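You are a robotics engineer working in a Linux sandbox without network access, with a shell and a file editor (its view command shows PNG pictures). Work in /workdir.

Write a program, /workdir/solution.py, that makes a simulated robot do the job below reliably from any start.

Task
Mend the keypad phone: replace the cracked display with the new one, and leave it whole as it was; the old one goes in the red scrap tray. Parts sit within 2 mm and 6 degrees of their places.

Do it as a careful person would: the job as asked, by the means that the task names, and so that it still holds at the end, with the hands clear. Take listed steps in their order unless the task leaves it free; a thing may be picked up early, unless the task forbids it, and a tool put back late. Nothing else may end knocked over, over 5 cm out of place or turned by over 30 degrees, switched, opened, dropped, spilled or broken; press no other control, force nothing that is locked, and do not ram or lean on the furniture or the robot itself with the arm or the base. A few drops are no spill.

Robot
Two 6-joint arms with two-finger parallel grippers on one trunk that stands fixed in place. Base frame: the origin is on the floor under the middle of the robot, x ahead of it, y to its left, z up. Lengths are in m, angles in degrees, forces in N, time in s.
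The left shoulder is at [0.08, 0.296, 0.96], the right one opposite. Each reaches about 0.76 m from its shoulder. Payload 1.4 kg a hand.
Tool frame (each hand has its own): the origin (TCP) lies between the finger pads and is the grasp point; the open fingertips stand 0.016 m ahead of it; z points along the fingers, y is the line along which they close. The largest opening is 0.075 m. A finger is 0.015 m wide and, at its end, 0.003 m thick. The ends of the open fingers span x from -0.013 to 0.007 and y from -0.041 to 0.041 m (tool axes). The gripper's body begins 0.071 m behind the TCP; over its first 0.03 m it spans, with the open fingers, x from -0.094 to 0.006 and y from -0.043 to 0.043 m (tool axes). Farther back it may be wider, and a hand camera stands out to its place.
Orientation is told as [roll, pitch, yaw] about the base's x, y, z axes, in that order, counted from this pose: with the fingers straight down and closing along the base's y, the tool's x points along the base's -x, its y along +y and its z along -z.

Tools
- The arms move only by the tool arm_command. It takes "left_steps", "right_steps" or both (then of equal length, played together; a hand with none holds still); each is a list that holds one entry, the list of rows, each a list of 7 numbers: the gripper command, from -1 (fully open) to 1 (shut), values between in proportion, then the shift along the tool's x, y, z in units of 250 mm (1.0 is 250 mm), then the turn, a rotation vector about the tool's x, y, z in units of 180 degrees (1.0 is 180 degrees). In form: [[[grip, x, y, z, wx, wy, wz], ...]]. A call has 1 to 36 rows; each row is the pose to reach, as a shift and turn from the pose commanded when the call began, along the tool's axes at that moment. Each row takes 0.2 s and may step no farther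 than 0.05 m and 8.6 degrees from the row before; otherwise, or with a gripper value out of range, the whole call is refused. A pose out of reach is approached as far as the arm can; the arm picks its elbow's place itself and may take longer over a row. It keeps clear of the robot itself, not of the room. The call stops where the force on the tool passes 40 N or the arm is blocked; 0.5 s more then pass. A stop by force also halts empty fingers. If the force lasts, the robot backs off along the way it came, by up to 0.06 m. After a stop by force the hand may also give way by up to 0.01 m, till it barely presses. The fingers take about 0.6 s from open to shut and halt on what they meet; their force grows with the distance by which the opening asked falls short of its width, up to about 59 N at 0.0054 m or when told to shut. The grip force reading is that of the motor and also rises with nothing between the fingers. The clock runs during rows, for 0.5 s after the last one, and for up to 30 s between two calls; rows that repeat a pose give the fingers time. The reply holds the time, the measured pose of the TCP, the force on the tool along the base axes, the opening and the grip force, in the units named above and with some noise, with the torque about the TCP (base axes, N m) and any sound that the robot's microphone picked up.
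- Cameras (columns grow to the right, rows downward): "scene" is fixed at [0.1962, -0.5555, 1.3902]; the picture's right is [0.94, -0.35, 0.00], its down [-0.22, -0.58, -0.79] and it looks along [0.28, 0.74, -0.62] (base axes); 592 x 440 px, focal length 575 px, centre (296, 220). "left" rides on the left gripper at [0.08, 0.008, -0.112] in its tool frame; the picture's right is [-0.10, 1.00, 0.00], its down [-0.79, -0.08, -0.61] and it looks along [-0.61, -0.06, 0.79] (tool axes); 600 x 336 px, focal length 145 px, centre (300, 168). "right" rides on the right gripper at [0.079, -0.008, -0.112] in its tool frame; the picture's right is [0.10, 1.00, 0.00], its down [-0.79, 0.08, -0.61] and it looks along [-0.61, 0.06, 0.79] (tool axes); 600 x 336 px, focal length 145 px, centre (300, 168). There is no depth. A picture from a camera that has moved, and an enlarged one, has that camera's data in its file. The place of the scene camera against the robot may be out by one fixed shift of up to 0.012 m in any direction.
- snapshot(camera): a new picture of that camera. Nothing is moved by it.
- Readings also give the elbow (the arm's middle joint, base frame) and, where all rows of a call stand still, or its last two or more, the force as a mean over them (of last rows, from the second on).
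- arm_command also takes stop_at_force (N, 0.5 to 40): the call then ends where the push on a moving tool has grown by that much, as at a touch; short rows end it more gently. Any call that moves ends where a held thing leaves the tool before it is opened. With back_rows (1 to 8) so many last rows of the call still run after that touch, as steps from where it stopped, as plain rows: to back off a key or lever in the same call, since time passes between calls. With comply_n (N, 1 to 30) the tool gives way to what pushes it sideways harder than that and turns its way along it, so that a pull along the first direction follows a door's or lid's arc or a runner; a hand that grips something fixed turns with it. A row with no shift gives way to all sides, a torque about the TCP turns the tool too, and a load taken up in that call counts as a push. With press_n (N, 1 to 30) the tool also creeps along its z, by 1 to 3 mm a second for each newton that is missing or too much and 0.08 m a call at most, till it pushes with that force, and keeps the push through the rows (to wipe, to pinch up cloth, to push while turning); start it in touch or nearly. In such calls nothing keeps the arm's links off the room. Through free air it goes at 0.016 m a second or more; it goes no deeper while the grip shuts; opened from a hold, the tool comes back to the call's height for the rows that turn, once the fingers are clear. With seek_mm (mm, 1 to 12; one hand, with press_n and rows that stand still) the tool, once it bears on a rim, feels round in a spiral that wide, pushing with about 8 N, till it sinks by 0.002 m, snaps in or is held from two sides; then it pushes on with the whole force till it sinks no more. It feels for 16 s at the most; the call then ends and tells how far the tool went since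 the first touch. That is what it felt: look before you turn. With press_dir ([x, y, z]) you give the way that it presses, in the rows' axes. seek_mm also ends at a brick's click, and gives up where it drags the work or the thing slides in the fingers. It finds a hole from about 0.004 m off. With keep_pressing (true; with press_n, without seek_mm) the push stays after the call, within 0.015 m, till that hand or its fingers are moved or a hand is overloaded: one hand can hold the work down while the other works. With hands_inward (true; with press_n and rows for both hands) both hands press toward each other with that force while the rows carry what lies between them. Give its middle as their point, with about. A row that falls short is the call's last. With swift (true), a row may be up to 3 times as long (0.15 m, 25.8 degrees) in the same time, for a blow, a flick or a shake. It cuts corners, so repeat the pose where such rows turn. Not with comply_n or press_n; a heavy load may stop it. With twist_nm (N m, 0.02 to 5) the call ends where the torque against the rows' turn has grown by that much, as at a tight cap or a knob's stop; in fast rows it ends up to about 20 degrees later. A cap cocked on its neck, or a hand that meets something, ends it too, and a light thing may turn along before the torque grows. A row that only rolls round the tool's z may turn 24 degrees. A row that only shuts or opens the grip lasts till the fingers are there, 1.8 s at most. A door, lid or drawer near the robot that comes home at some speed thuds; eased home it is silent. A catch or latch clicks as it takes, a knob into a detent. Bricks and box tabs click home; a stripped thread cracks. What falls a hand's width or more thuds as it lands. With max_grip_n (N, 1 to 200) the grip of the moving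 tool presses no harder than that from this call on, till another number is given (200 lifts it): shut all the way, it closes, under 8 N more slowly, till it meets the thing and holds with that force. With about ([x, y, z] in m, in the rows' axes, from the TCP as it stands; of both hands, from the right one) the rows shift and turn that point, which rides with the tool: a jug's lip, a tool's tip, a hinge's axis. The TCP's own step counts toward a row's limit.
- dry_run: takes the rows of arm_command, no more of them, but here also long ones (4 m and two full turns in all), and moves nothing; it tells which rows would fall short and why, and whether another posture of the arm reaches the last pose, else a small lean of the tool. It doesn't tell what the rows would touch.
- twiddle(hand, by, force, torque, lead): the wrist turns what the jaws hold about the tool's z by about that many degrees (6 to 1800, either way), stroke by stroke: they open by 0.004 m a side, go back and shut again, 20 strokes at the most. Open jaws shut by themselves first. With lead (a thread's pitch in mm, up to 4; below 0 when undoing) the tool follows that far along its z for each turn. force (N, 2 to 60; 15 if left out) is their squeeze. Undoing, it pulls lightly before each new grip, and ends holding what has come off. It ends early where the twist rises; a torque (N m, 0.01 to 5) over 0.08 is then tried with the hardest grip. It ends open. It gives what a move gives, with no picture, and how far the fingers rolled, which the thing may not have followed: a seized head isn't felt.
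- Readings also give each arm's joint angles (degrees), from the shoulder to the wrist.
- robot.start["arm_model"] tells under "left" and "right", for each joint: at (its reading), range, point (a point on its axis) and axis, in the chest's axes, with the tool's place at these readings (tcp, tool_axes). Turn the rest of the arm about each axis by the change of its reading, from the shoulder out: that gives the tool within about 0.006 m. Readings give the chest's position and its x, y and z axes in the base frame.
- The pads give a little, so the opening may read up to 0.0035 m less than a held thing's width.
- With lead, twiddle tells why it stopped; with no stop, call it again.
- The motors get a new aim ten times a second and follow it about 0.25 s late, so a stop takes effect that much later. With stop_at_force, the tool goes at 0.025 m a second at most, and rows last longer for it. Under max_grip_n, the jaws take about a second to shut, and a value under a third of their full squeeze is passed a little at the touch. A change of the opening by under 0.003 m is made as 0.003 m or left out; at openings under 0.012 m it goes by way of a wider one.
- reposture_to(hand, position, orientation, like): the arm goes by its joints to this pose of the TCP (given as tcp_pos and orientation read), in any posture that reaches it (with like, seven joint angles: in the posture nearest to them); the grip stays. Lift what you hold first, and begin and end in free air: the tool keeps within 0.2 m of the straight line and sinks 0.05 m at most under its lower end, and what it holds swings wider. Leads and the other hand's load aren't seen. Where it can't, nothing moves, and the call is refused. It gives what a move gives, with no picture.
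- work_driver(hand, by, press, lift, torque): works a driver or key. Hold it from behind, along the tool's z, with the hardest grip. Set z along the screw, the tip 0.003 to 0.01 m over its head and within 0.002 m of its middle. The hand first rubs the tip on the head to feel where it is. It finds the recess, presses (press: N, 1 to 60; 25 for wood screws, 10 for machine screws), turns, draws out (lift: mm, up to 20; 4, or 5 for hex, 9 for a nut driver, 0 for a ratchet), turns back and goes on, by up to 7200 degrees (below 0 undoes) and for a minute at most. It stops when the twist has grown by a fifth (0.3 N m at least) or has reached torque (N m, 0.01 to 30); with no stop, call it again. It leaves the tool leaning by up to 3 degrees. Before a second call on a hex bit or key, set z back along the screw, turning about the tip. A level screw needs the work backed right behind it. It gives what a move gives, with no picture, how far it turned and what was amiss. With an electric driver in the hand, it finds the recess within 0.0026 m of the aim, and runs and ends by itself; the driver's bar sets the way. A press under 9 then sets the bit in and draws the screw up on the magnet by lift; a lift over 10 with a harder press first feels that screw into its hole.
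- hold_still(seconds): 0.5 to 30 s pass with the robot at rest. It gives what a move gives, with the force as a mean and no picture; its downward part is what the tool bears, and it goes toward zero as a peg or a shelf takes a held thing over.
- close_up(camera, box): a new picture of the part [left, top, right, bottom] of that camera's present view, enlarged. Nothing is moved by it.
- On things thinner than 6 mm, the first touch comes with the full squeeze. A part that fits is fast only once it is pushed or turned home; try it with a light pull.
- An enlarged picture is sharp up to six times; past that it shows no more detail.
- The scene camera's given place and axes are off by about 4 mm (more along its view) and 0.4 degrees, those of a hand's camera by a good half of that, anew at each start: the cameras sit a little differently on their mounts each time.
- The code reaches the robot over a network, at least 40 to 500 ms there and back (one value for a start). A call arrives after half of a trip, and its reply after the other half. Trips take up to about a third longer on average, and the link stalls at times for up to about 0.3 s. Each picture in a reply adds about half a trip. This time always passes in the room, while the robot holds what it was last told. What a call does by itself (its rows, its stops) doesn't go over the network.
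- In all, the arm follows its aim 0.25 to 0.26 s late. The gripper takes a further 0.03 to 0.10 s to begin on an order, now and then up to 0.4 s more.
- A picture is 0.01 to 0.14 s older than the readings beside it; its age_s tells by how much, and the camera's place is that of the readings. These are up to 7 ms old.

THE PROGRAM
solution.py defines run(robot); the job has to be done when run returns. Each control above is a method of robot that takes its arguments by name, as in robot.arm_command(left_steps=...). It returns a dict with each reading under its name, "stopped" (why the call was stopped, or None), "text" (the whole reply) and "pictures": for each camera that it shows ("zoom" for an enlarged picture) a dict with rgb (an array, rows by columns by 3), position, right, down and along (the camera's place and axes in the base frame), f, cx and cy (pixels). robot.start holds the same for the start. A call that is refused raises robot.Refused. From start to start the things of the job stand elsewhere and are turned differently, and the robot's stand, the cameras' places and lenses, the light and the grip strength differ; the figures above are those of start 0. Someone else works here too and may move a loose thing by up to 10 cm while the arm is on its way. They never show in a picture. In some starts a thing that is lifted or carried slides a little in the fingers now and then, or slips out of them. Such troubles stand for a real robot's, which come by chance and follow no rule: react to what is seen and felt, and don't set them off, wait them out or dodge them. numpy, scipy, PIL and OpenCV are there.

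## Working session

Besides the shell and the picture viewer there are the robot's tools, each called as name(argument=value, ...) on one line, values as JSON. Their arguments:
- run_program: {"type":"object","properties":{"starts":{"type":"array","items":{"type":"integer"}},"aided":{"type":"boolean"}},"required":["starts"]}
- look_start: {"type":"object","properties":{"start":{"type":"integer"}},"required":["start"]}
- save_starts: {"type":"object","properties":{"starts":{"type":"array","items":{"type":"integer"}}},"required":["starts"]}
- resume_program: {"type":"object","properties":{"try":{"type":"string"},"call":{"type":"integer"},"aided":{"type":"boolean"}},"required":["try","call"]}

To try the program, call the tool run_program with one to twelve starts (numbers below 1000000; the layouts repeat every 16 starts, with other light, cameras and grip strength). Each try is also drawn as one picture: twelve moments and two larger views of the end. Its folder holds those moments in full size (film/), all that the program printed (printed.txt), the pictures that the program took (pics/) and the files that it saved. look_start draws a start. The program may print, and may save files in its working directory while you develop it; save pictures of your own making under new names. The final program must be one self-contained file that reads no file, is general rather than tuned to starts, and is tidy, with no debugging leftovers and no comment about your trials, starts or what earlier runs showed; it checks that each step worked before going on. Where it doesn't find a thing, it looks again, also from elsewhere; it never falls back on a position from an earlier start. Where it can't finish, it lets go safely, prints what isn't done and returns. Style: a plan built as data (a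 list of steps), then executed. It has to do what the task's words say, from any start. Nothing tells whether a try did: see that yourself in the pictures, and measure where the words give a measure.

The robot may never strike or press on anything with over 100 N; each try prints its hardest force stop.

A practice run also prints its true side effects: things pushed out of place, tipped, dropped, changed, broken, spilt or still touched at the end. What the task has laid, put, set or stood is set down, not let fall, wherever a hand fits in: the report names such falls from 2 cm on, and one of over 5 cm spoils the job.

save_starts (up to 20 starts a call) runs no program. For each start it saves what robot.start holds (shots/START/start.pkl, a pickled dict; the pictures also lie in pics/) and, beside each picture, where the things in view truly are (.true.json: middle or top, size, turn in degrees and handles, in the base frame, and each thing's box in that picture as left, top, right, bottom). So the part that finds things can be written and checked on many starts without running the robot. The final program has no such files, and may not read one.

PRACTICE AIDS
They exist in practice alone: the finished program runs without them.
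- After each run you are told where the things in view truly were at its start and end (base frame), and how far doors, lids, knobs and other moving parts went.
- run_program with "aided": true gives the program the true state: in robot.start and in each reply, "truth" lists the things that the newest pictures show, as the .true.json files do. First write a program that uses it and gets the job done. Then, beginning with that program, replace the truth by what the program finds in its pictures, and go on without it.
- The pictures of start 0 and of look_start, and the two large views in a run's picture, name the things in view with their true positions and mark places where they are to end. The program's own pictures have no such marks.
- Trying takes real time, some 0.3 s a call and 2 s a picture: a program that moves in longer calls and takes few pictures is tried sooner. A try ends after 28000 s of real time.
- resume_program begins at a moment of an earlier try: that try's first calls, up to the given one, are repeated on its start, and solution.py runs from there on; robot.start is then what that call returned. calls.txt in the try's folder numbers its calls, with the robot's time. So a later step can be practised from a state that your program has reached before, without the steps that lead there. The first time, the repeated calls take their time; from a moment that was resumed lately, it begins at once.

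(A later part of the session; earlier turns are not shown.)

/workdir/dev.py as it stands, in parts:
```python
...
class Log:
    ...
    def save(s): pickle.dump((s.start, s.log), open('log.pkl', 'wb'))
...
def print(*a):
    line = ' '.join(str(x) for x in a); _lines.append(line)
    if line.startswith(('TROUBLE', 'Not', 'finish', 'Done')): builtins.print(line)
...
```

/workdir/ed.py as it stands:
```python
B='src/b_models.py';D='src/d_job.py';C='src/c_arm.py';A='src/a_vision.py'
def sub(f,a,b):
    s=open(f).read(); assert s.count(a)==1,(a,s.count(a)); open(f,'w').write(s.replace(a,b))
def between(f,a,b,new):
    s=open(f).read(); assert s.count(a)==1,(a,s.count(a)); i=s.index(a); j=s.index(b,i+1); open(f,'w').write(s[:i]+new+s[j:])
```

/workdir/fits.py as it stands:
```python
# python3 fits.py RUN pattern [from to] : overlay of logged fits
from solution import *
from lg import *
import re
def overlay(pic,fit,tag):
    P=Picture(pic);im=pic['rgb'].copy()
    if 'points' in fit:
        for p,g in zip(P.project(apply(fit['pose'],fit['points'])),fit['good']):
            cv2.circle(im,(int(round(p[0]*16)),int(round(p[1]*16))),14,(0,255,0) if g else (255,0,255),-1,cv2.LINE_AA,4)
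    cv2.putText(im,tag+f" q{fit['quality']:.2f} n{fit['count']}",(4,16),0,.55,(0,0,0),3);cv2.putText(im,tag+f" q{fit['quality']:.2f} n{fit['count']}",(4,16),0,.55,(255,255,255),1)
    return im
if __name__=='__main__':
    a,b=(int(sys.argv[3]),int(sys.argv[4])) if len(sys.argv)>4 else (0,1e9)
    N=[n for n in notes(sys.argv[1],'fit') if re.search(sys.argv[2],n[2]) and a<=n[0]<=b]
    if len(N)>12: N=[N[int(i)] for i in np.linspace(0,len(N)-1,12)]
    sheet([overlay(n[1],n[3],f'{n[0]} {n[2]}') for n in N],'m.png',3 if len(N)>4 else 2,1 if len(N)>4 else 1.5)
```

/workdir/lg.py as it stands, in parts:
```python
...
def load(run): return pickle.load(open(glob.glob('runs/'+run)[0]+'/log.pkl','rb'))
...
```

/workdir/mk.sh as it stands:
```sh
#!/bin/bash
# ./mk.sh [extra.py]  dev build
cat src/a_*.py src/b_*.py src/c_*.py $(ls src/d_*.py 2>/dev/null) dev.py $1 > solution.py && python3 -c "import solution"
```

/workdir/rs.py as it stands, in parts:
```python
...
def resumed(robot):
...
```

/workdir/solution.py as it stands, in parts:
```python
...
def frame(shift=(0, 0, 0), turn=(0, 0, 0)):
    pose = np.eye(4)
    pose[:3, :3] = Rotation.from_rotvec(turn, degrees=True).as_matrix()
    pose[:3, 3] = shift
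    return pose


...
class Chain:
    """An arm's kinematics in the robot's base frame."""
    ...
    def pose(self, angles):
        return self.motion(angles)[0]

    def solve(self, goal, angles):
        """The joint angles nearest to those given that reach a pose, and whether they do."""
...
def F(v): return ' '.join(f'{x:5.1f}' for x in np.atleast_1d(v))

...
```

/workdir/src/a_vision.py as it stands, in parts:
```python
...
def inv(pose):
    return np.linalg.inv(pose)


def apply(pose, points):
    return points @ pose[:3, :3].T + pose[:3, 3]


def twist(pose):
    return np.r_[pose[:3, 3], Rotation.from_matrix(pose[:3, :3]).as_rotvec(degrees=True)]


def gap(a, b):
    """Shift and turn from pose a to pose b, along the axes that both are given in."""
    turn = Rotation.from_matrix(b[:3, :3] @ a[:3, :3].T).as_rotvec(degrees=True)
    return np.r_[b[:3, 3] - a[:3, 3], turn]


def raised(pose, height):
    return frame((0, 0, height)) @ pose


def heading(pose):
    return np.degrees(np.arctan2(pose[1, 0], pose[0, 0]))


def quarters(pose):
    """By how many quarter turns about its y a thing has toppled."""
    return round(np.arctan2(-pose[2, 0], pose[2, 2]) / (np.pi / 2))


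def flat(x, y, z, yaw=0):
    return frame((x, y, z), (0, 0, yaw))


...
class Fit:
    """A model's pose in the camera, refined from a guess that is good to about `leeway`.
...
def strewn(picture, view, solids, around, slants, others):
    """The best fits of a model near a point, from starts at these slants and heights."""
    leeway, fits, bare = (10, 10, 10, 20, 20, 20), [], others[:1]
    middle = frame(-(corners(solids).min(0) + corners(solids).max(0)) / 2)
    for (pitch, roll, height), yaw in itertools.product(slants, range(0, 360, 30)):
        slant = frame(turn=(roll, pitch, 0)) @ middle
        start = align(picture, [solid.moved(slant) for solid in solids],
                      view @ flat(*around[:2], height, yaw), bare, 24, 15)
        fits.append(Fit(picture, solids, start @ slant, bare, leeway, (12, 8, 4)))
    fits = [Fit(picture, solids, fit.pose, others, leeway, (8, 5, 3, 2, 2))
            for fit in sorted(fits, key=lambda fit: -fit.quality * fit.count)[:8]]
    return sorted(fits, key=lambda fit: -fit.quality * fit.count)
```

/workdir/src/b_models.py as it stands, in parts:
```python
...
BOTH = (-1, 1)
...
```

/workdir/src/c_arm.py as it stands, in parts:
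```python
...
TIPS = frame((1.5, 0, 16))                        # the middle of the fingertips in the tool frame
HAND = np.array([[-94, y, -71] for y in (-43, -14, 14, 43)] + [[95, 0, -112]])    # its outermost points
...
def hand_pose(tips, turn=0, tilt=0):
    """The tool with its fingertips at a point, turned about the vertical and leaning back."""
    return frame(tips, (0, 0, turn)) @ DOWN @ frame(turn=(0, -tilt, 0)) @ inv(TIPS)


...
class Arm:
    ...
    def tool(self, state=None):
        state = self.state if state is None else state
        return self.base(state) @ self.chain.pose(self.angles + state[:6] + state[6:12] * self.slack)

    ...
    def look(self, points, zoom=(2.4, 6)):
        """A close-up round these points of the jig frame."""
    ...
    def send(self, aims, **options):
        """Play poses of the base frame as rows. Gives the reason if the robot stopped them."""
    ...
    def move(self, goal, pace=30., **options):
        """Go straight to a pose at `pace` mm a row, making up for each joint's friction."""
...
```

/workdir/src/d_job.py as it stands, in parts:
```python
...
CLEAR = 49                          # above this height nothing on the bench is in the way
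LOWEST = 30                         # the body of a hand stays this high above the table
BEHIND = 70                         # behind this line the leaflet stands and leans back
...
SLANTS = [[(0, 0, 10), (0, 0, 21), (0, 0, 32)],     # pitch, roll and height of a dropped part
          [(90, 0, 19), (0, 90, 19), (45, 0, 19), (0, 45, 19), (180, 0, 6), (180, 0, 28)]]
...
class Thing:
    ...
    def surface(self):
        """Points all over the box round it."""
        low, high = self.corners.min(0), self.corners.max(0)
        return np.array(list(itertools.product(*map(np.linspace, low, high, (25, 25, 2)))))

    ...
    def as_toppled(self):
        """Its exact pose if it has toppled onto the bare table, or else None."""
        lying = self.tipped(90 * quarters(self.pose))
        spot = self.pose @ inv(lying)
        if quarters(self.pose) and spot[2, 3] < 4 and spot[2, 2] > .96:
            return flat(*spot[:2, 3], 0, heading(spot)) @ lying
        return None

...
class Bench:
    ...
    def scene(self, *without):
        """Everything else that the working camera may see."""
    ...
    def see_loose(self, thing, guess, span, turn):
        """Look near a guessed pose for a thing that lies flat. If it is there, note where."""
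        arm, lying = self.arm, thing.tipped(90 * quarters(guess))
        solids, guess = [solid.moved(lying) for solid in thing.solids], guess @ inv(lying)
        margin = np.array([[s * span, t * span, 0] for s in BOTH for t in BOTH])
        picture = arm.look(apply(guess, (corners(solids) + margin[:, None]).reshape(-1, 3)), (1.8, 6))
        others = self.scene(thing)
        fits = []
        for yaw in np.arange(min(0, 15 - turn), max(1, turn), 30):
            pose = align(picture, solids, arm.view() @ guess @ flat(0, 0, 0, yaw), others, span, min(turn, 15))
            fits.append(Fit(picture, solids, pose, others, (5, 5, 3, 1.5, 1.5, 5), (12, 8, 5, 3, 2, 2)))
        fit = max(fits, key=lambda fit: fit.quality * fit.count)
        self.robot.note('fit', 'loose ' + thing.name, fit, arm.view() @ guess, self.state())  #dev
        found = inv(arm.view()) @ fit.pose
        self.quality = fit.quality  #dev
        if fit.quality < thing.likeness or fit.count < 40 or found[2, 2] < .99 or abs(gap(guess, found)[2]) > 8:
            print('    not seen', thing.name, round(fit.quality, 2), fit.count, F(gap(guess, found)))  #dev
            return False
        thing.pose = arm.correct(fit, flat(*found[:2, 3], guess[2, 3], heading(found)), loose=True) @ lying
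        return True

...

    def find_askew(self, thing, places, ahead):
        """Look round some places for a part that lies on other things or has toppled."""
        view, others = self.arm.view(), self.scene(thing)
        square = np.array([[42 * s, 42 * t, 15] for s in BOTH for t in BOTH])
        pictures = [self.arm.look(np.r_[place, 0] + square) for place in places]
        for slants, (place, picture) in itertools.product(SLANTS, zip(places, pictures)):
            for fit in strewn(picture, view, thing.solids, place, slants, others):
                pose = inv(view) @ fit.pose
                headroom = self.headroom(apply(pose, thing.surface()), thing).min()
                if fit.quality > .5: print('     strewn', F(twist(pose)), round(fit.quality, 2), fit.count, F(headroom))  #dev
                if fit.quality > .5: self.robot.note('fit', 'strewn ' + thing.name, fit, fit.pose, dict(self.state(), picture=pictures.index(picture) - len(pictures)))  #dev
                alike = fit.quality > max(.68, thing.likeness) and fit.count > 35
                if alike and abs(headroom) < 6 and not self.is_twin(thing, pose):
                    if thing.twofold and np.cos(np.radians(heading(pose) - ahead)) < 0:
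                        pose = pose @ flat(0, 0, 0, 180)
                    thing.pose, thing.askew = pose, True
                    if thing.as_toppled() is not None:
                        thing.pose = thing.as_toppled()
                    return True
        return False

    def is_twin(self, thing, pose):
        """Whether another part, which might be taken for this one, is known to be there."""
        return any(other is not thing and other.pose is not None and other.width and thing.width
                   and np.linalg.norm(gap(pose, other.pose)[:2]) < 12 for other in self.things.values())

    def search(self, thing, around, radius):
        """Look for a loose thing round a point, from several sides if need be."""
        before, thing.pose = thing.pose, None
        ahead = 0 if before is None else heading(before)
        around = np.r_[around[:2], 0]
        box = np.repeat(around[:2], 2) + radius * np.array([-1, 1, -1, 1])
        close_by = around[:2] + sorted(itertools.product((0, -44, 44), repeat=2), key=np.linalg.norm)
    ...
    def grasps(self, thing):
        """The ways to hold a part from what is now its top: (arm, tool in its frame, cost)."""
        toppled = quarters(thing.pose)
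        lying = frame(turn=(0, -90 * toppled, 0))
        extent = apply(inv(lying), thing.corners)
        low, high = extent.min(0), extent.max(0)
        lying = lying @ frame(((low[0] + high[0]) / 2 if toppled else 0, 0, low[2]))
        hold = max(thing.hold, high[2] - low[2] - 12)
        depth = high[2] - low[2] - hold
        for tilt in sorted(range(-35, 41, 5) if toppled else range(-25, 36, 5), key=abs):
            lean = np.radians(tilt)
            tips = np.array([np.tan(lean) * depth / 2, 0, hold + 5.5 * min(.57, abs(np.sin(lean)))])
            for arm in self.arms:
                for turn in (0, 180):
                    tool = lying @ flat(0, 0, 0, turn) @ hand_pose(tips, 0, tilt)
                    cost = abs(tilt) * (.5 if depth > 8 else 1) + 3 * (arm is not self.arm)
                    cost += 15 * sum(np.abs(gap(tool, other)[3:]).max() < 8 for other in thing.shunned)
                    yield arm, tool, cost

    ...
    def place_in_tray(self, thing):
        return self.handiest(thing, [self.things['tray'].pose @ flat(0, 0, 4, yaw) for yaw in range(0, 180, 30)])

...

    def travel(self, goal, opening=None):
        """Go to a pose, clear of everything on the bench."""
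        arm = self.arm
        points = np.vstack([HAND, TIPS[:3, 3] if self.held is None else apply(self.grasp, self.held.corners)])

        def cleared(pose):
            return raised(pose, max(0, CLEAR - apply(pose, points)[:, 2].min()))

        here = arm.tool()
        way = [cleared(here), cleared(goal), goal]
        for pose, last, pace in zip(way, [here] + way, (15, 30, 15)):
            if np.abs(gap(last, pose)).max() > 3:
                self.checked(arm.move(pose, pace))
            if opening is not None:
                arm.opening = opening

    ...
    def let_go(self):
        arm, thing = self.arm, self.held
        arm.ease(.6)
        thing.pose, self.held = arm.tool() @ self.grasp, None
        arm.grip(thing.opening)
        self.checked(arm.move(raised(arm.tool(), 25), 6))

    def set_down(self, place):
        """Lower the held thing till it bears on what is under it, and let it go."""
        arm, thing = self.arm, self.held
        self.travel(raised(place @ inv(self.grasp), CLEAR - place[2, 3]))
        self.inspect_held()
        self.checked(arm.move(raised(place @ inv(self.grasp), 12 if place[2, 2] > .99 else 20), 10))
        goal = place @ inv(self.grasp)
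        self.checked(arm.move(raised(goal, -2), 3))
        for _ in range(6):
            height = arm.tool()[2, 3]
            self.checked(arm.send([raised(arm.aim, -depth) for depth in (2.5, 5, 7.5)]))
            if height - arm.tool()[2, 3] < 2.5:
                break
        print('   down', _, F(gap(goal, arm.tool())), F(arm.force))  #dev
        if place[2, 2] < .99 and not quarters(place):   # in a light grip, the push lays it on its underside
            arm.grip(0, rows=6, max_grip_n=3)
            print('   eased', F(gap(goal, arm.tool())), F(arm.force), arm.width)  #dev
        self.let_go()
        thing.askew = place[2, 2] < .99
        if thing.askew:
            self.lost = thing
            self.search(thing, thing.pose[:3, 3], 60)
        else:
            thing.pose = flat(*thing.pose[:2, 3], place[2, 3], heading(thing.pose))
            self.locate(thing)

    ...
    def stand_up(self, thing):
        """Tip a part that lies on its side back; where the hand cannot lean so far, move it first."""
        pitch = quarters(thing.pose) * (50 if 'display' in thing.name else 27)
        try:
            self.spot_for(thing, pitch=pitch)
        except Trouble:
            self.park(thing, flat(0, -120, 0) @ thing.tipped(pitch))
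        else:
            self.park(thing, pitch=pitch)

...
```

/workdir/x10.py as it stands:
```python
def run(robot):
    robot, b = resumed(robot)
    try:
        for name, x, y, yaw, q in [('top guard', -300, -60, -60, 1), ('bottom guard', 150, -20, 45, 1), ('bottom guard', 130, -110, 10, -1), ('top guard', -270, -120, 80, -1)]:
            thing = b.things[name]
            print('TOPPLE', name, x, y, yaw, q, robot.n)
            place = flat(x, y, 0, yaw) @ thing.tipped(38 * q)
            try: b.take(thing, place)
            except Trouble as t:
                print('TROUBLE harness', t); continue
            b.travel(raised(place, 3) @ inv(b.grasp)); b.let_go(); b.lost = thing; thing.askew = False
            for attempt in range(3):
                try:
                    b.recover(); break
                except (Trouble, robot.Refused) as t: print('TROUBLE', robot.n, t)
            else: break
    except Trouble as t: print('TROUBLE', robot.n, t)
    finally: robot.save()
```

View /workdir/m.png

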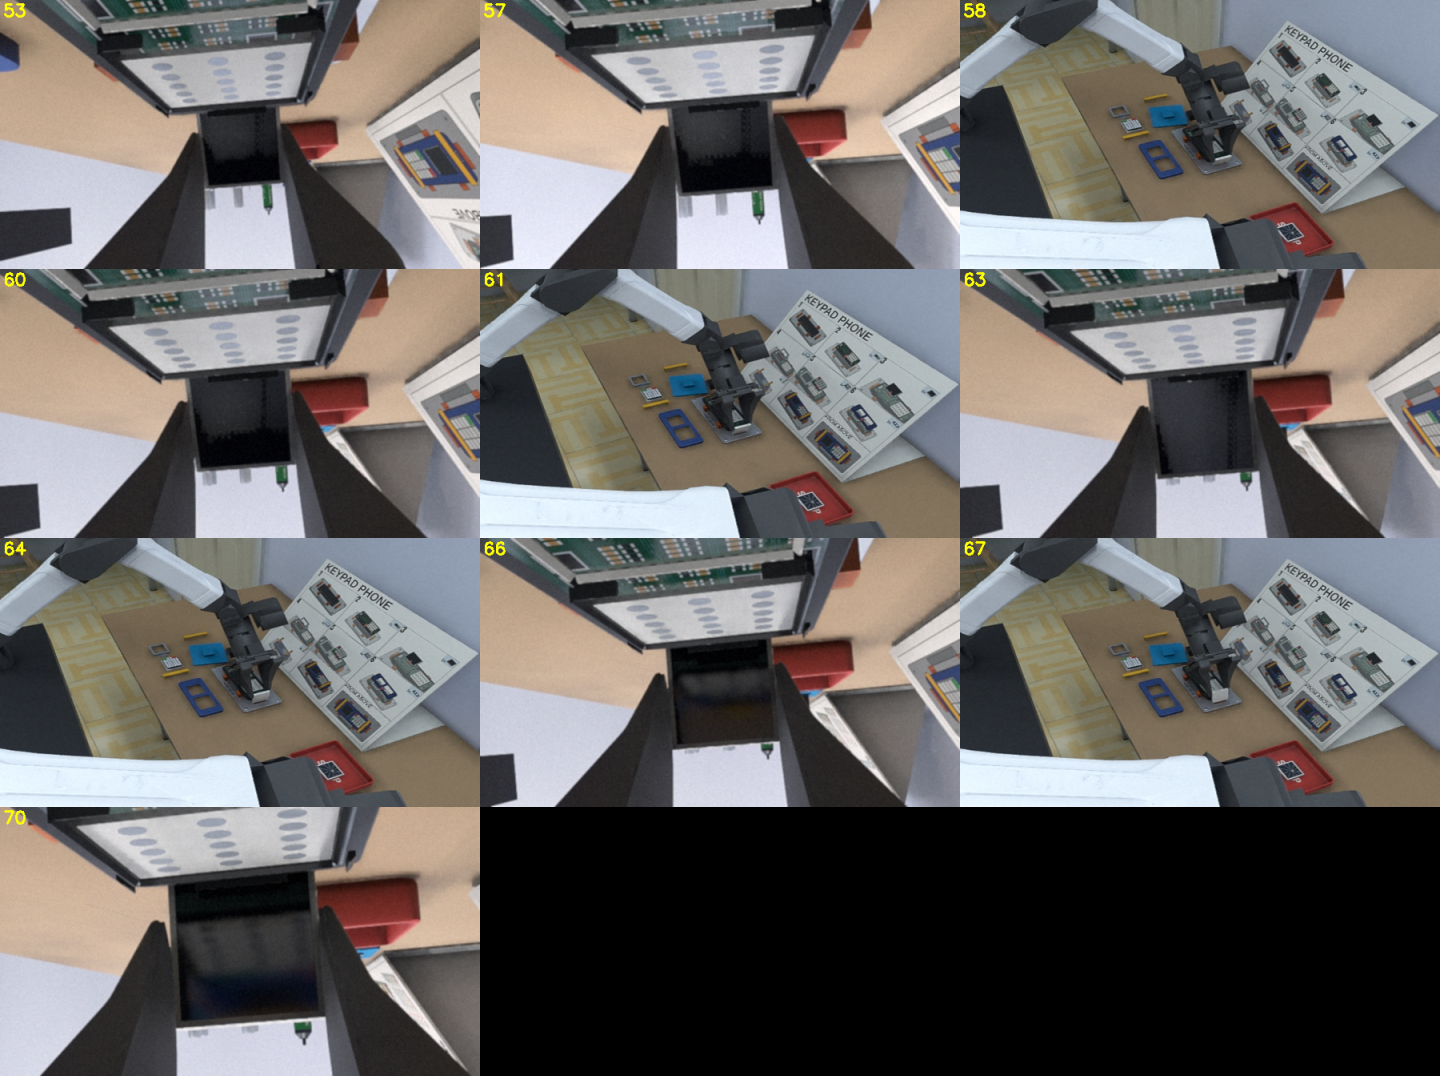

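```bash
cd /workdir && python3 fits.py 058_start128 "loose" 85 125 && python3 -c "
from PIL import Image
i=Image.open('m.png');print(i.size);i.crop((0,0,i.size[0],672)).save('m.png')"
```

```text
(1800, 1008)
```

View /workdir/m.png

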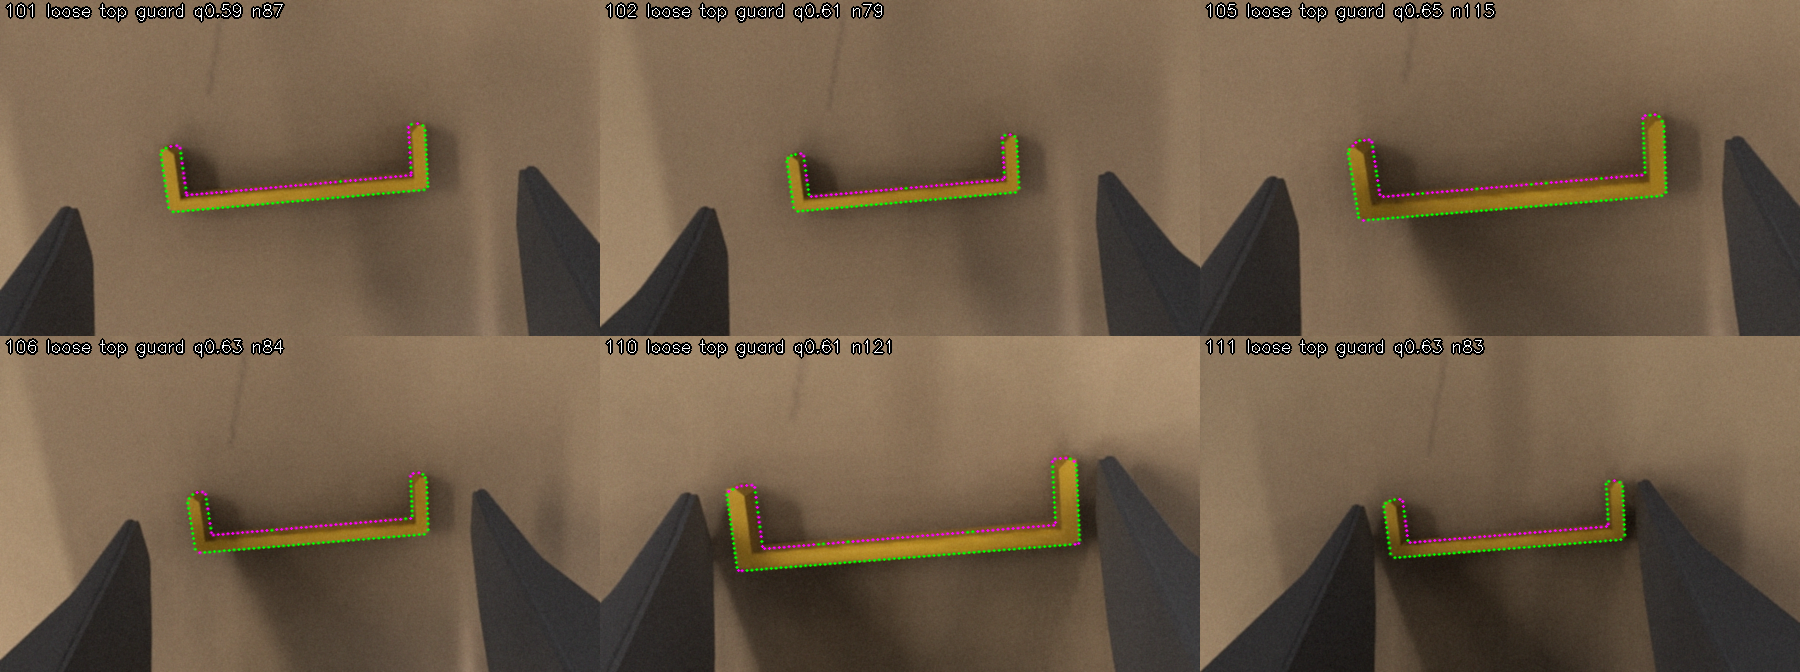

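```bash
cd /workdir && cat > e1.py <<'EOF'
from ed import *
between(D, "        if place[2, 2] < .99 and not quarters(place):", "        self.let_go()", "")
sub(D, "range(-35, 41, 5) if toppled", "range(-30, 46, 5) if toppled")
sub(D, "(50 if 'display' in thing.name else 27)", "(50 if 'display' in thing.name else 15)")
sub(D, "        if fit.quality < thing.likeness or fit.count < 40 or found[2, 2] < .99 or abs(gap(guess, found)[2]) > 8:\n",
"""        alike = fit.quality > (.5 if quarters(lying) else thing.likeness) and fit.count >= 40
        if not alike or found[2, 2] < .99 or abs(gap(guess, found)[2]) > 8:
""")
EOF
python3 e1.py; sed -i "s/('bottom guard', 150, -20, 45, 1)/('bottom guard', 150, -60, -45, -1)/" x10.py; python3 rs.py 052_start128 367 x10.py
```

```text
replayed 367
```

resume_program(try="052_start128", call=367)

```text
start 128: the program ran to its end; ended at 906 s after 186 calls; force stops 0; side effects: none; picture: runs/059_start128/film.png
truly, at the start (base frame, m): new display middle [0.478, 0.289, 0.755], turned -99.0 degrees; keypad middle [0.5, 0.11, 0.775], turned -90.0 degrees; keypad phone body middle [0.5, 0.135, 0.766], turned -90.0 degrees; blue front cover middle [0.5, 0.135, 0.774], turned -90.0 degrees; yellow guard middle [0.5, 0.188, 0.773], turned -90.0 degrees; yellow guard middle [0.5, 0.082, 0.773], turned -90.0 degrees; cracked display middle [0.5, 0.159, 0.771], turned -90.0 degrees; red scrap tray inside top [0.52, -0.165, 0.744], turned -90.0 degrees; display rest board middle [0.478, 0.289, 0.746], turned -103.0 degrees; red scrap tray middle [0.52, -0.165, 0.751], turned -90.0 degrees; phone repair leaflet middle [0.696, 0.065, 0.873], turned -90.0 degrees
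truly, at the end (base frame, m): new display middle [0.549, 0.256, 0.756], turned -3.0 degrees; keypad middle [0.582, 0.304, 0.75], turned 108.0 degrees; keypad phone body middle [0.569, 0.254, 0.771], turned -3.0 degrees; steel retainer middle [0.554, 0.255, 0.758], turned -3.0 degrees; blue front cover middle [0.564, 0.374, 0.746], turned 71.0 degrees; yellow guard middle [0.373, 0.414, 0.747], turned -87.0 degrees; yellow guard middle [0.441, -0.009, 0.744], turned -136.0 degrees; cracked display middle [0.521, -0.165, 0.746], turned -90.0 degrees; red scrap tray inside top [0.52, -0.165, 0.744], turned -90.0 degrees; display rest board middle [0.473, 0.29, 0.746], turned -105.0 degrees; aluminium plunger middle [0.396, -0.491, 0.781], turned -90.0 degrees; aluminium plunger middle [0.396, -0.543, 0.781], turned -90.0 degrees; aluminium plunger middle [0.452, -0.543, 0.781], turned -90.0 degrees; cartridge board middle [0.48, -0.515, 0.749], turned -90.0 degrees; red cartridge middle [0.508, -0.543, 0.789], turned -90.0 degrees; red scrap tray middle [0.52, -0.165, 0.751], turned -90.0 degrees
TROUBLE harness the bottom guard was not where it had been
```

```bash
cd /workdir && cat runs/059_start128/dev.txt | grep -v "strewn\|   try\|   at \|askew\|held\|pull\|sighting\|not seen" | head -90
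```

```text
TOPPLE top guard -300 -60 -60 1 0
  carry top guard left   0.0   0.0 180.0   0.0
   grip  57.4   0.4  -1.3  -0.9  -0.4  -0.2   0.1
  found top guard -298.8 -57.6   4.5  46.4  81.1 -46.4 True
  spot top guard left -280.0 -70.0   0.0   0.0   0.0   0.0 105.9
  carry top guard left -68.9  -0.0 166.3 105.0
   grip  57.4   0.1  -0.6  -1.0  -0.3  -0.1  -0.0
   down 0  -1.3   0.4   2.5  -0.5  -0.2  -0.1  -7.4  -2.4   6.6
  found top guard -285.6 -65.8   0.3   0.6   3.1   1.9 True
TOPPLE bottom guard 150 -60 -45 -1 69
  carry bottom guard left   0.0  15.0   0.0  15.0
   grip  57.5  -1.8  -1.6  -1.0  -0.5   0.4   0.1
  found bottom guard 141.0 -58.6   1.1  -5.2   4.8 -45.0 True
TOPPLE bottom guard 130 -110 10 -1 104
  carry bottom guard left   0.0   0.0   0.0  20.0
TROUBLE harness the bottom guard was not where it had been
TOPPLE top guard -270 -120 80 -1 106
  carry top guard left   0.0   0.0   0.0   0.0
   grip  57.5  -0.3  -1.9  -0.3  -0.6   0.9  -0.1
  found top guard -271.3 -126.9  -0.2  38.7 -43.5  71.6 True
  spot top guard left -280.0 -130.0   0.0   0.0   0.0   0.0  75.4
  carry top guard left   0.0  45.0   0.0  75.0
   grip  57.4   0.7   2.0  -1.1  -0.5  -0.1  -0.4
   down 0  -0.8  -1.0   2.9  -0.7   1.2  -0.6  -2.3  -5.0  10.7
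  found top guard -279.8 -131.4  -0.8  -1.3   2.0   2.5 True
```

```bash
cd /workdir && python3 lg.py 059_start128 66 112 | cut -c1-200 | grep -v "close\|snap"; ls runs/059_start128/film
```

```text
70 arm_ l 21 | [0.3791, 0.2332, 0.805] [-1.8, 15.9, -88.7] [2.0, -0.9, -1.7] 0.075  
72 arm_ l 6 | [0.3778, 0.2333, 0.7737] [-2.0, 16.1, -88.7] [0.4, 0.3, 2.5] 0.075  
74 arm_ l 8 | [0.3786, 0.2333, 0.7582] [-1.4, 16.3, -88.3] [0.9, 0.6, 0.5] 0.075  
75 arm_ l 4 | [0.378, 0.2332, 0.7575] [-1.6, 16.4, -88.3] [0.8, 0.0, 2.6] 0.0671  
77 arm_ l 4 | [0.3833, 0.2352, 0.7689] [-1.2, 16.2, -87.9] [1.7, -0.7, -2.1] 0.075  
78 arm_ l 6 | [0.3794, 0.2349, 0.759] [-1.7, 16.6, -88.2] [0.7, 0.7, 0.5] 0.075  
79 arm_ l 4 | [0.3785, 0.2352, 0.7587] [-1.8, 16.7, -88.2] [0.8, 0.3, 0.0] 0.0671  
81 arm_ l 7 max_grip_n=30 | [0.3784, 0.2353, 0.7586] [-1.8, 16.7, -88.2] [1.0, 0.1, 1.3] 0.0575  
82 arm_ l 2 | [0.3779, 0.2355, 0.7592] [-2.0, 16.7, -88.3] [0.0, -0.6, -1.0] 0.0575  
83 arm_ l 2 | [0.3762, 0.2356, 0.7612] [-2.3, 16.9, -88.4] [1.4, 0.2, -1.7] 0.0575  
84 arm_ l 2 | [0.3756, 0.2358, 0.7656] [-2.4, 17.0, -88.5] [1.0, -0.3, -1.3] 0.0575  
85 arm_ l 5 | [0.3767, 0.2355, 0.8088] [-2.3, 16.9, -88.4] [0.2, 0.8, -0.7] 0.0575  
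86 arm_ l 3 | [0.3794, 0.2344, 0.8098] [-1.5, 16.3, -88.0] [2.8, -1.7, -1.7] 0.0575  
88 arm_ l 15 | [0.4465, 0.0004, 0.8061] [-3.7, -24.6, -131.7] [1.8, -0.6, -0.3] 0.0575  
89 arm_ l 5 | [0.4465, 0.003, 0.7609] [-4.0, -24.7, -131.5] [-2.5, 1.1, 1.5] 0.0575  
90 arm_ l 4 | [0.446, 0.0033, 0.7611] [-4.2, -24.7, -131.4] [-4.1, 2.6, 0.0] 0.0575  
91 arm_ l 4 | [0.4478, 0.002, 0.7617] [-3.9, -24.7, -131.5] [-3.5, 1.8, 1.1] 0.075  
92 arm_ l 7 | [0.4471, 0.0027, 0.7833] [-4.0, -24.7, -131.5] [-1.0, 0.2, -1.2] 0.075  
93 repo l 0 | [0.4467, 0.0024, 0.7832] [-3.9, -24.7, -131.5] [-6.1, 2.8, -0.4] 0.075  
94 arm_ l 3 | [0.4456, 0.0024, 0.8009] [-3.8, -24.6, -131.7] [0.5, 0.1, -1.8] 0.075  
95 arm_ l 3 | [0.4472, 0.0012, 0.7998] [-3.5, -24.6, -131.5] [-2.8, 2.6, 0.0] 0.075  
96 arm_ l 23 | [0.3969, 0.0126, 0.9094] [-0.4, -12.5, -37.0] [1.0, -0.8, -0.3] 0.075  
105 arm_ l 21 | [0.4435, -0.0015, 0.806] [-7.7, 2.2, -132.8] [-4.1, 3.2, 0.2] 0.075  
107 arm_ l 19 | [0.4347, 0.4166, 0.8033] [-0.9, 2.5, -85.9] [4.9, 0.3, -0.4] 0.075 pop, pop 
109 arm_ l 7 | [0.4291, 0.4172, 0.7683] [-4.1, 12.6, -87.5] [-2.8, 0.2, 1.3] 0.075  
111 arm_ l 7 | [0.4305, 0.4194, 0.7567] [-3.8, 11.1, -87.1] [-1.9, -0.3, 1.4] 0.075  
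112 arm_ l 4 | [0.4331, 0.42, 0.7565] [-3.4, 10.8, -86.9] [-2.1, -0.7, 0.5] 0.0671  
00_593s.png
01_624s.png
02_624s.png
03_660s.png
04_695s.png
05_731s.png
06_731s.png
07_774s.png
08_816s.png
09_861s.png
10_861s.png
11_906s.png
```

View /workdir/runs/059_start128/film.png

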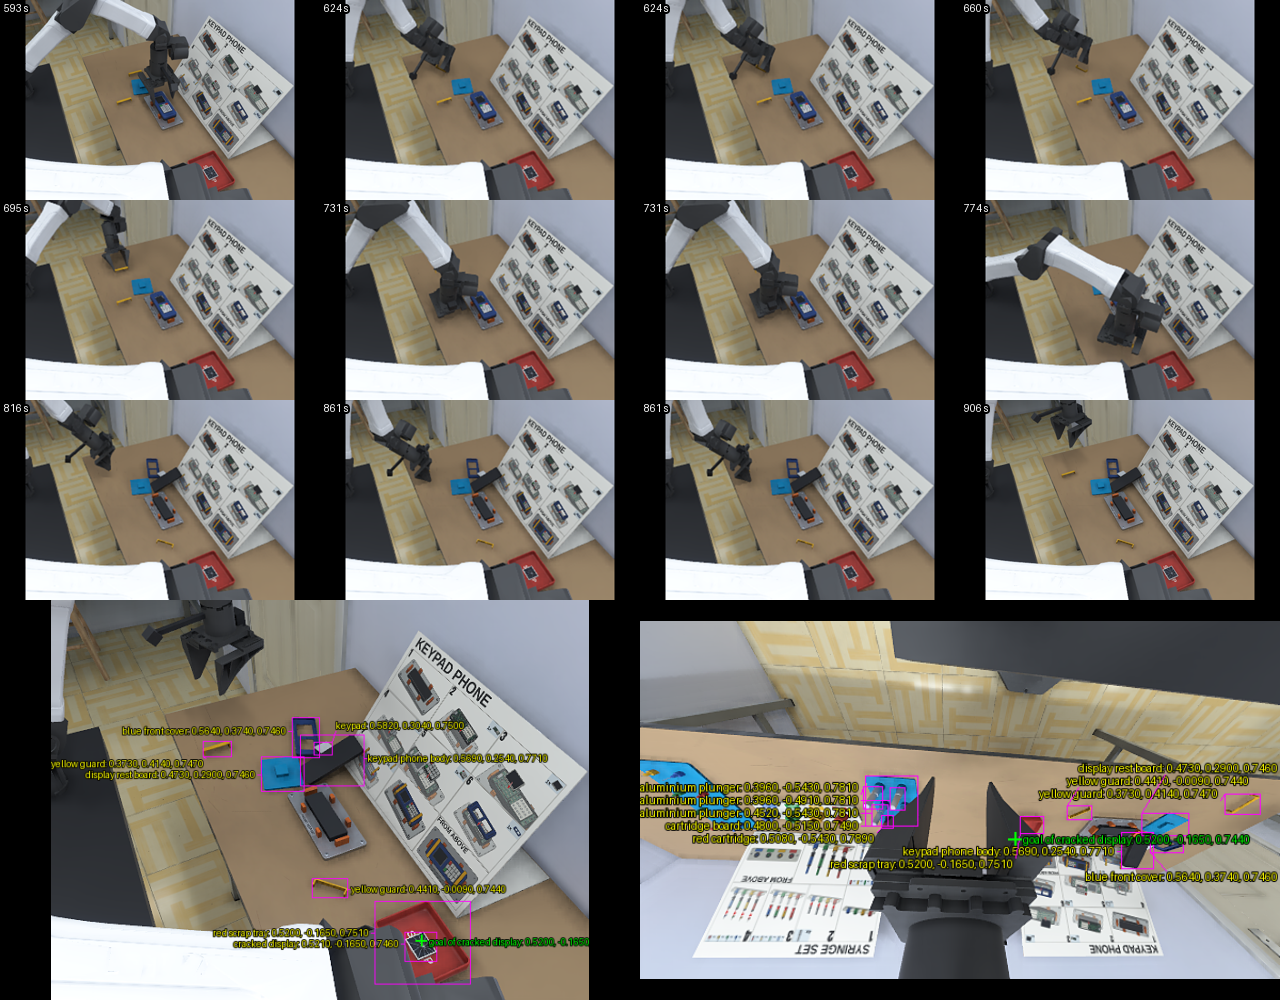

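```bash
cd /workdir && for r in 048_start110 049_start132 039_start111; do grep -B6 -A14 "slipped" runs/$r/dev.txt | grep "carry\|slipped\|found\|stopped" | head -5; done; cat > x11.py <<'EOF'
def run(robot):
    robot, b = resumed(robot)
    arm = b.arm; send = arm.send
    def chunked(aims, **o):
        zs = []
        for k in range(0, len(aims), 2):
            send(aims[k:k + 2], **o); zs.append((arm.tool() @ TIPS)[2, 3] - 100)
        print('  z', ' '.join('%.0f' % z for z in zs))
    try:
        P = [(140, -60, -45), (-280, -70, 0), (0, 0, 0), (130, -110, 0), (-53, 0, 0), (-150, -110, 0), (-24, 0, 0), (-160, -20, 0), (-24, 0, 0), (200, -20, 0), (-24, 0, 0)]
        for x, y, yaw in P:
            goal = hand_pose((x, y, 100), yaw)
            arm.send = chunked
            print('to', x, y, yaw); arm.move(goal, 30)
            arm.send = send
            arm.move(raised(goal, -25), 10); arm.move(goal, 15)
    except Trouble as t: print('TROUBLE', robot.n, t)
    finally: robot.save()
EOF
python3 rs.py 052_start128 367 x11.py
```

```text
    stopped: stopped in row 8 (left hand): the held thing left the tool; the commanded pose is now the measured one
TROUBLE 179 the cracked display slipped out of the fingers
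  found cracked display 104.4  -7.7   4.5  -4.1  10.9 -36.5 True
  carry cracked display right   0.0   0.0 180.0   3.0
    stopped: stopped in row 9 (right hand): the held thing left the tool; the commanded pose is now the measured one
TROUBLE 281 the cracked display slipped out of the fingers
  found cracked display 139.9 -42.9  -0.5  -0.4  -0.3 -29.3 True
  carry cracked display right   0.0   0.0 180.0   0.0
    stopped: stopped in row 14 (left hand): the held thing left the tool; the commanded pose is now the measured one
TROUBLE 227 the new display slipped out of the fingers
replayed 367
```

resume_program(try="052_start128", call=367)

```text
start 128: the program ran to its end; ended at 702 s after 88 calls; force stops 0; side effects: none; picture: runs/060_start128/film.png
truly, at the start (base frame, m): new display middle [0.478, 0.289, 0.755], turned -99.0 degrees; keypad middle [0.5, 0.11, 0.775], turned -90.0 degrees; keypad phone body middle [0.5, 0.135, 0.766], turned -90.0 degrees; blue front cover middle [0.5, 0.135, 0.774], turned -90.0 degrees; yellow guard middle [0.5, 0.188, 0.773], turned -90.0 degrees; yellow guard middle [0.5, 0.082, 0.773], turned -90.0 degrees; cracked display middle [0.5, 0.159, 0.771], turned -90.0 degrees; red scrap tray inside top [0.52, -0.165, 0.744], turned -90.0 degrees; display rest board middle [0.478, 0.289, 0.746], turned -103.0 degrees; red scrap tray middle [0.52, -0.165, 0.751], turned -90.0 degrees; phone repair leaflet middle [0.696, 0.065, 0.873], turned -90.0 degrees
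truly, at the end (base frame, m): new display middle [0.5, 0.159, 0.771], turned -90.0 degrees; keypad middle [0.5, 0.11, 0.775], turned -90.0 degrees; keypad phone body middle [0.5, 0.135, 0.766], turned -90.0 degrees; steel retainer middle [0.5, 0.155, 0.772], turned -90.0 degrees; blue front cover middle [0.5, 0.135, 0.774], turned -90.0 degrees; yellow guard middle [0.48, 0.373, 0.747], turned -91.0 degrees; yellow guard middle [0.382, 0.233, 0.747], turned -90.0 degrees; cracked display middle [0.521, -0.165, 0.746], turned -90.0 degrees; red scrap tray inside top [0.52, -0.165, 0.744], turned -90.0 degrees; display rest board middle [0.478, 0.289, 0.746], turned -103.0 degrees; phone repair leaflet middle [0.696, 0.065, 0.873], turned -90.0 degrees; aluminium plunger middle [0.396, -0.491, 0.781], turned -90.0 degrees; aluminium plunger middle [0.396, -0.543, 0.781], turned -90.0 degrees; aluminium plunger middle [0.452, -0.543, 0.781], turned -90.0 degrees; red scrap tray middle [0.52, -0.165, 0.751], turned -90.0 degrees; cartridge board middle [0.48, -0.515, 0.749], turned -90.0 degrees
TROUBLE 88 a pose is out of reach
```

```bash
cd /workdir && cat runs/060_start128/dev.txt
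```

```text
to 140 -60 -45
  z -45 -38 -36 -36 -33 -29 -26 -21 -20 -19 -18 -15 -12 -11 -11 -9 -7 -6 -6 -1 -1
to -280 -70 0
  z 4 5 3 3 3 3 3 3 3 1
to 0 0 0
  z 9 7 7 5 1 -0 -0
to 130 -110 0
  z -2 0 -0 -1 -2
to -53 0 0
  z 1 3 2 1 -2 -1
to -150 -110 0
  z 5 5 3 4 4 4
to -24 0 0
  z 9 7 5 3 2 1 0
to -160 -20 0
  z 4 0 -0 0
to -24 0 0
  z 13 4 1 -1
to 200 -20 0
TROUBLE 88 a pose is out of reach
```

```bash
cd /workdir && cat > t2.py <<'EOF'
from solution import *
from builtins import print
import lg,sys
st,log=lg.load(sys.argv[1]);k=0;want=list(map(int,sys.argv[2:]));ch=Chain(st,'left')
for i,(n,kw,r) in enumerate(log):
    k+=n!='note'
    if n=='arm_command' and k in want:
        note=log[i+1][1];print(k,'before',F(note[2]),'| aimed',F(note[3]-note[2]),'\n   after',F(note[4]),'| aimed',F(note[5]-note[4]))
        ch=Chain(st,note[1]);A=ch.pose(note[3]);print('   meas tips',F((ch.pose(note[2])@TIPS)[:3,3]),F((ch.pose(note[4])@TIPS)[:3,3]), r['text'][:300])
        q=note[3]
        for row in list(kw.values())[0][0]:
            P=A@frame(np.array(row[1:4])*250,np.array(row[4:])*180);q=ch.solve(P,q)[0];print('     ',F((P@TIPS)[:3,3]),'|',F(q))
EOF
python3 t2.py 059_start128 107
```

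```text
107 before  44.0  69.1  37.4  81.3  92.0 -88.5 | aimed   0.4   1.7  -1.5   1.2   0.5  -0.4 
   after  -9.8  35.5 100.1  45.0  92.6 -95.6 | aimed  -0.7  -0.6  -0.0  -0.5   0.4  -0.6
   meas tips 443.4   1.5 790.2 434.3 418.8 787.4 clock: 779.7
left_tcp_pos: [0.4347, 0.4166, 0.8033]
left_orientation: [-0.9, 2.5, -85.9]
left_force: [4.9, 0.3, -0.4]
left_moment: [-0.1, 0.04, 0.0]
left_grip_width: 0.075
left_grip_force: 0.1
left_joint angles: [-9.8, 35.5, 0.0, 100.1, 45.0, 92.6, -95.6]
left_elbow: [0.2312, 0.3293, 1.1751]
right_t
      440.2   2.2 783.7 |  44.4  70.7  35.9  82.5  92.5 -88.9
      451.8  18.9 784.1 |  42.0  69.2  38.8  80.7  92.5 -89.2
      462.8  36.8 784.4 |  39.6  67.6  41.8  78.9  92.6 -89.5
      473.3  56.4 784.8 |  36.9  65.9  44.9  77.0  92.6 -89.9
      483.2  78.2 785.2 |  34.1  64.1  48.3  74.9  92.6 -90.3
      492.3 102.5 785.6 |  31.1  62.2  51.9  72.7  92.6 -90.7
      500.0 129.1 786.1 |  27.8  60.1  55.7  70.4  92.7 -91.1
      505.8 157.9 786.6 |  24.3  57.9  59.8  67.9  92.7 -91.6
      509.4 188.2 787.1 |  20.7  55.6  64.1  65.4  92.7 -92.1
      510.3 219.3 787.7 |  17.0  53.2  68.4  62.8  92.8 -92.6
      508.5 250.1 788.2 |  13.2  50.8  72.7  60.2  92.8 -93.0
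      504.1 279.8 788.7 |   9.6  48.4  76.9  57.7  92.8 -93.5
      497.6 307.6 789.2 |   6.1  46.1  80.9  55.4  92.8 -94.0
      489.3 333.0 789.7 |   2.9  44.0  84.7  53.2  92.9 -94.4
      479.9 355.9 790.2 |  -0.2  42.0  88.3  51.2  92.9 -94.8
      469.8 376.2 790.6 |  -3.0  40.1  91.5  49.3  92.9 -95.2
      459.3 394.2 791.0 |  -5.6  38.3  94.5  47.6  92.9 -95.6
      448.4 410.5 791.3 |  -8.1  36.6  97.4  46.0  93.0 -95.9
      437.1 425.5 791.7 | -10.5  35.0 100.1  44.5  93.0 -96.2
```

```bash
cd /workdir && sed -n '/TOPPLE bottom guard 150/,/TOPPLE top/p' runs/059_start128/dev.txt | grep -v "   try\|   at " | tail -22; grep -n "CLEAR" src/d_job.py
```

```text
   grip  57.5  -1.8  -1.6  -1.0  -0.5   0.4   0.1
   pull  -1.7 16 
   held   0.2  -0.0  -2.0   0.1   1.7  -0.2 0.92
     sighting 0.48 [143. -55.] -50
     sighting 0.34 [159. -43.] -60
     sighting 0.33 [129. -69.] -40
    not seen bottom guard 0.62 81  -1.7  -4.0   0.1  -0.0  -0.0  -0.9
    not seen bottom guard 0.44 55  -9.6  -7.9  -0.2   0.0  -0.0  -1.0
    not seen bottom guard 0.62 78  11.9   9.6   0.8  -0.0  -0.0  -0.8
     strewn 141.6 -58.4   0.3   4.3   7.0 134.8 0.74 70  -3.0
     strewn 141.6 -58.4   0.3  -5.7   3.5 -45.0 0.74 70  -3.0
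     strewn 136.2 -67.9  13.0 -15.0 -17.2 129.9 0.58 71   3.9
     strewn 136.2 -67.9  13.0  14.1 -12.3 -48.3 0.58 71   3.9
     strewn 131.8 -76.0  25.8 -22.8 -17.6 127.5 0.55 72  14.8
     strewn 131.8 -76.0  25.8  14.6 -18.9 -49.7 0.55 72  14.8
     strewn 141.0 -58.6   1.1   6.0   6.4 134.7 1.0 79  -2.4
  found bottom guard 141.0 -58.6   1.1  -5.2   4.8 -45.0 True
TOPPLE bottom guard 130 -110 10 -1 104
  carry bottom guard left   0.0   0.0   0.0  20.0
   askew  84.2 -53.3 -27.1  -3.6   4.9 -48.1 0.5 0.0
TROUBLE harness the bottom guard was not where it had been
TOPPLE top guard -270 -120 80 -1 106
4:CLEAR = 49                          # above this height nothing on the bench is in the way
434:                if other.touches(knuckles, 1) or (low < CLEAR and other.touches(hand, 15)):
437:        for height in (CLEAR + 15 - min(low, (tool @ TIPS)[2, 3]), -10):
442:        return np.interp(min(elbows), (32, 42, 62), (20, 8, 0)) + 30 * (low < CLEAR)
552:            return raised(pose, max(0, CLEAR - apply(pose, points)[:, 2].min()))
599:        if (arm.tool() @ TIPS)[2, 3] < CLEAR + 20:
642:        self.travel(raised(thing.pose @ tool, CLEAR - thing.pose[2, 3]))
658:        self.travel(raised(place @ inv(self.grasp), CLEAR - place[2, 3]))
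702:        self.travel(raised(thing.seat @ inv(self.grasp), CLEAR - thing.seat[2, 3] + 3))
800:        if (arm.tool() @ TIPS)[2, 3] < CLEAR + 20:
853:            self.travel(raised(self.place_in_tray(thing), CLEAR - 4) @ inv(self.grasp))
```

```bash
cd /workdir && cat > e1.py <<'EOF'
from ed import *
between(D, "    def find_askew(", "    def is_twin(", '''    def find_askew(self, thing, places, ahead):
        """Look round some places for a part that lies on other things or has toppled."""
        square = np.array([[42 * s, 42 * t, 15] for s in BOTH for t in BOTH])
        pictures = [self.arm.look(np.r_[place, 0] + square) for place in places]
        for slants, (place, picture) in itertools.product(SLANTS, zip(places, pictures)):
            pose = self.likeliest(thing, picture, place, [slants])
            if pose is not None:
                picture = self.arm.look(np.r_[pose[:2, 3], 0] + square)
                pose = self.likeliest(thing, picture, pose[:2, 3], SLANTS)
            if pose is not None:
                if thing.twofold and np.cos(np.radians(heading(pose) - ahead)) < 0:
                    pose = pose @ flat(0, 0, 0, 180)
                thing.pose, thing.askew = pose, True
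                if thing.as_toppled() is not None:
                    thing.pose = thing.as_toppled()
                return True
        return False

    def likeliest(self, thing, picture, place, kinds):
        """The pose that fits a picture best among those in which a part rests on something, if any."""
        view, others = self.arm.view(), self.scene(thing)
        fits = [fit for slants in kinds for fit in strewn(picture, view, thing.solids, place, slants, others)]
        for fit in sorted(fits, key=lambda fit: -fit.quality * fit.count):
            pose = inv(view) @ fit.pose
            headroom = self.headroom(apply(pose, thing.surface()), thing).min()
            if fit.quality > .6: print('     strewn', F(twist(pose)), round(fit.quality, 2), fit.count, F(headroom))  #dev
            alike = fit.quality > max(.68, thing.likeness) and fit.count > 35
            if alike and abs(headroom) < 6 and not self.is_twin(thing, pose):
                return pose
        return None

''')
sub(A, '''    fits = [Fit(picture, solids, fit.pose, others, leeway, (8, 5, 3, 2, 2))
            for fit in sorted(fits, key=lambda fit: -fit.quality * fit.count)[:8]]
    return sorted(fits, key=lambda fit: -fit.quality * fit.count)
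''', '''    return [Fit(picture, solids, fit.pose, others, leeway, (8, 5, 3, 2, 2))
            for fit in sorted(fits, key=lambda fit: -fit.quality * fit.count)[:8]]
''')
sub(D, "LOWEST = 30 ", "CRUISE = 65                         # the bench is crossed at this height, since a moving arm sags\nLOWEST = 30 ")
sub(D, "(CLEAR + 15 - min(low, (tool @ TIPS)[2, 3]), -10)", "(CRUISE + 5 - min(low, (tool @ TIPS)[2, 3]), -10)")
between(D, "    def travel(", "        for pose, last, pace in", '''    def above(self, pose):
        """This pose of the tool, raised if need be till the hand and its load are at cruising height."""
        load = TIPS[:3, 3] if self.held is None else apply(self.grasp, self.held.corners)
        return raised(pose, max(0, CRUISE - apply(pose, np.vstack([HAND, load]))[:, 2].min()))

    def travel(self, goal, opening=None):
        """Go to a pose, clear of everything on the bench."""
        arm, here = self.arm, self.arm.tool()
        way = [self.above(here), self.above(goal), goal]
''')
sub(D, "        if (arm.tool() @ TIPS)[2, 3] < CLEAR + 20:\n            arm.move(raised(arm.tool(), 40))", "        if (arm.tool() @ TIPS)[2, 3] < CRUISE + 10:\n            arm.move(raised(arm.tool(), 40))")
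sub(D, "self.travel(raised(thing.pose @ tool, CLEAR - thing.pose[2, 3]))", "self.travel(self.above(thing.pose @ tool))")
sub(D, "self.travel(raised(place @ inv(self.grasp), CLEAR - place[2, 3]))", "self.travel(self.above(place @ inv(self.grasp)))")
sub(D, "self.travel(raised(thing.seat @ inv(self.grasp), CLEAR - thing.seat[2, 3] + 3))", "self.travel(self.above(thing.seat @ inv(self.grasp)))")
sub(D, "        if (arm.tool() @ TIPS)[2, 3] < CLEAR + 20:\n            self.travel(raised(arm.tool(), 15))", "        self.travel(self.above(arm.tool()))")
sub(D, "self.travel(raised(self.place_in_tray(thing), CLEAR - 4) @ inv(self.grasp))", "self.travel(self.above(self.place_in_tray(thing) @ inv(self.grasp)))")
EOF
python3 e1.py; sed -n '/def travel/,/def checked/p' src/d_job.py; python3 rs.py 052_start128 367 x10.py
```

```text
    def travel(self, goal, opening=None):
        """Go to a pose, clear of everything on the bench."""
        arm, here = self.arm, self.arm.tool()
        way = [self.above(here), self.above(goal), goal]
        for pose, last, pace in zip(way, [here] + way, (15, 30, 15)):
            if np.abs(gap(last, pose)).max() > 3:
                self.checked(arm.move(pose, pace))
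            if opening is not None:
                arm.opening = opening

    def checked(self, stopped):
replayed 367
```

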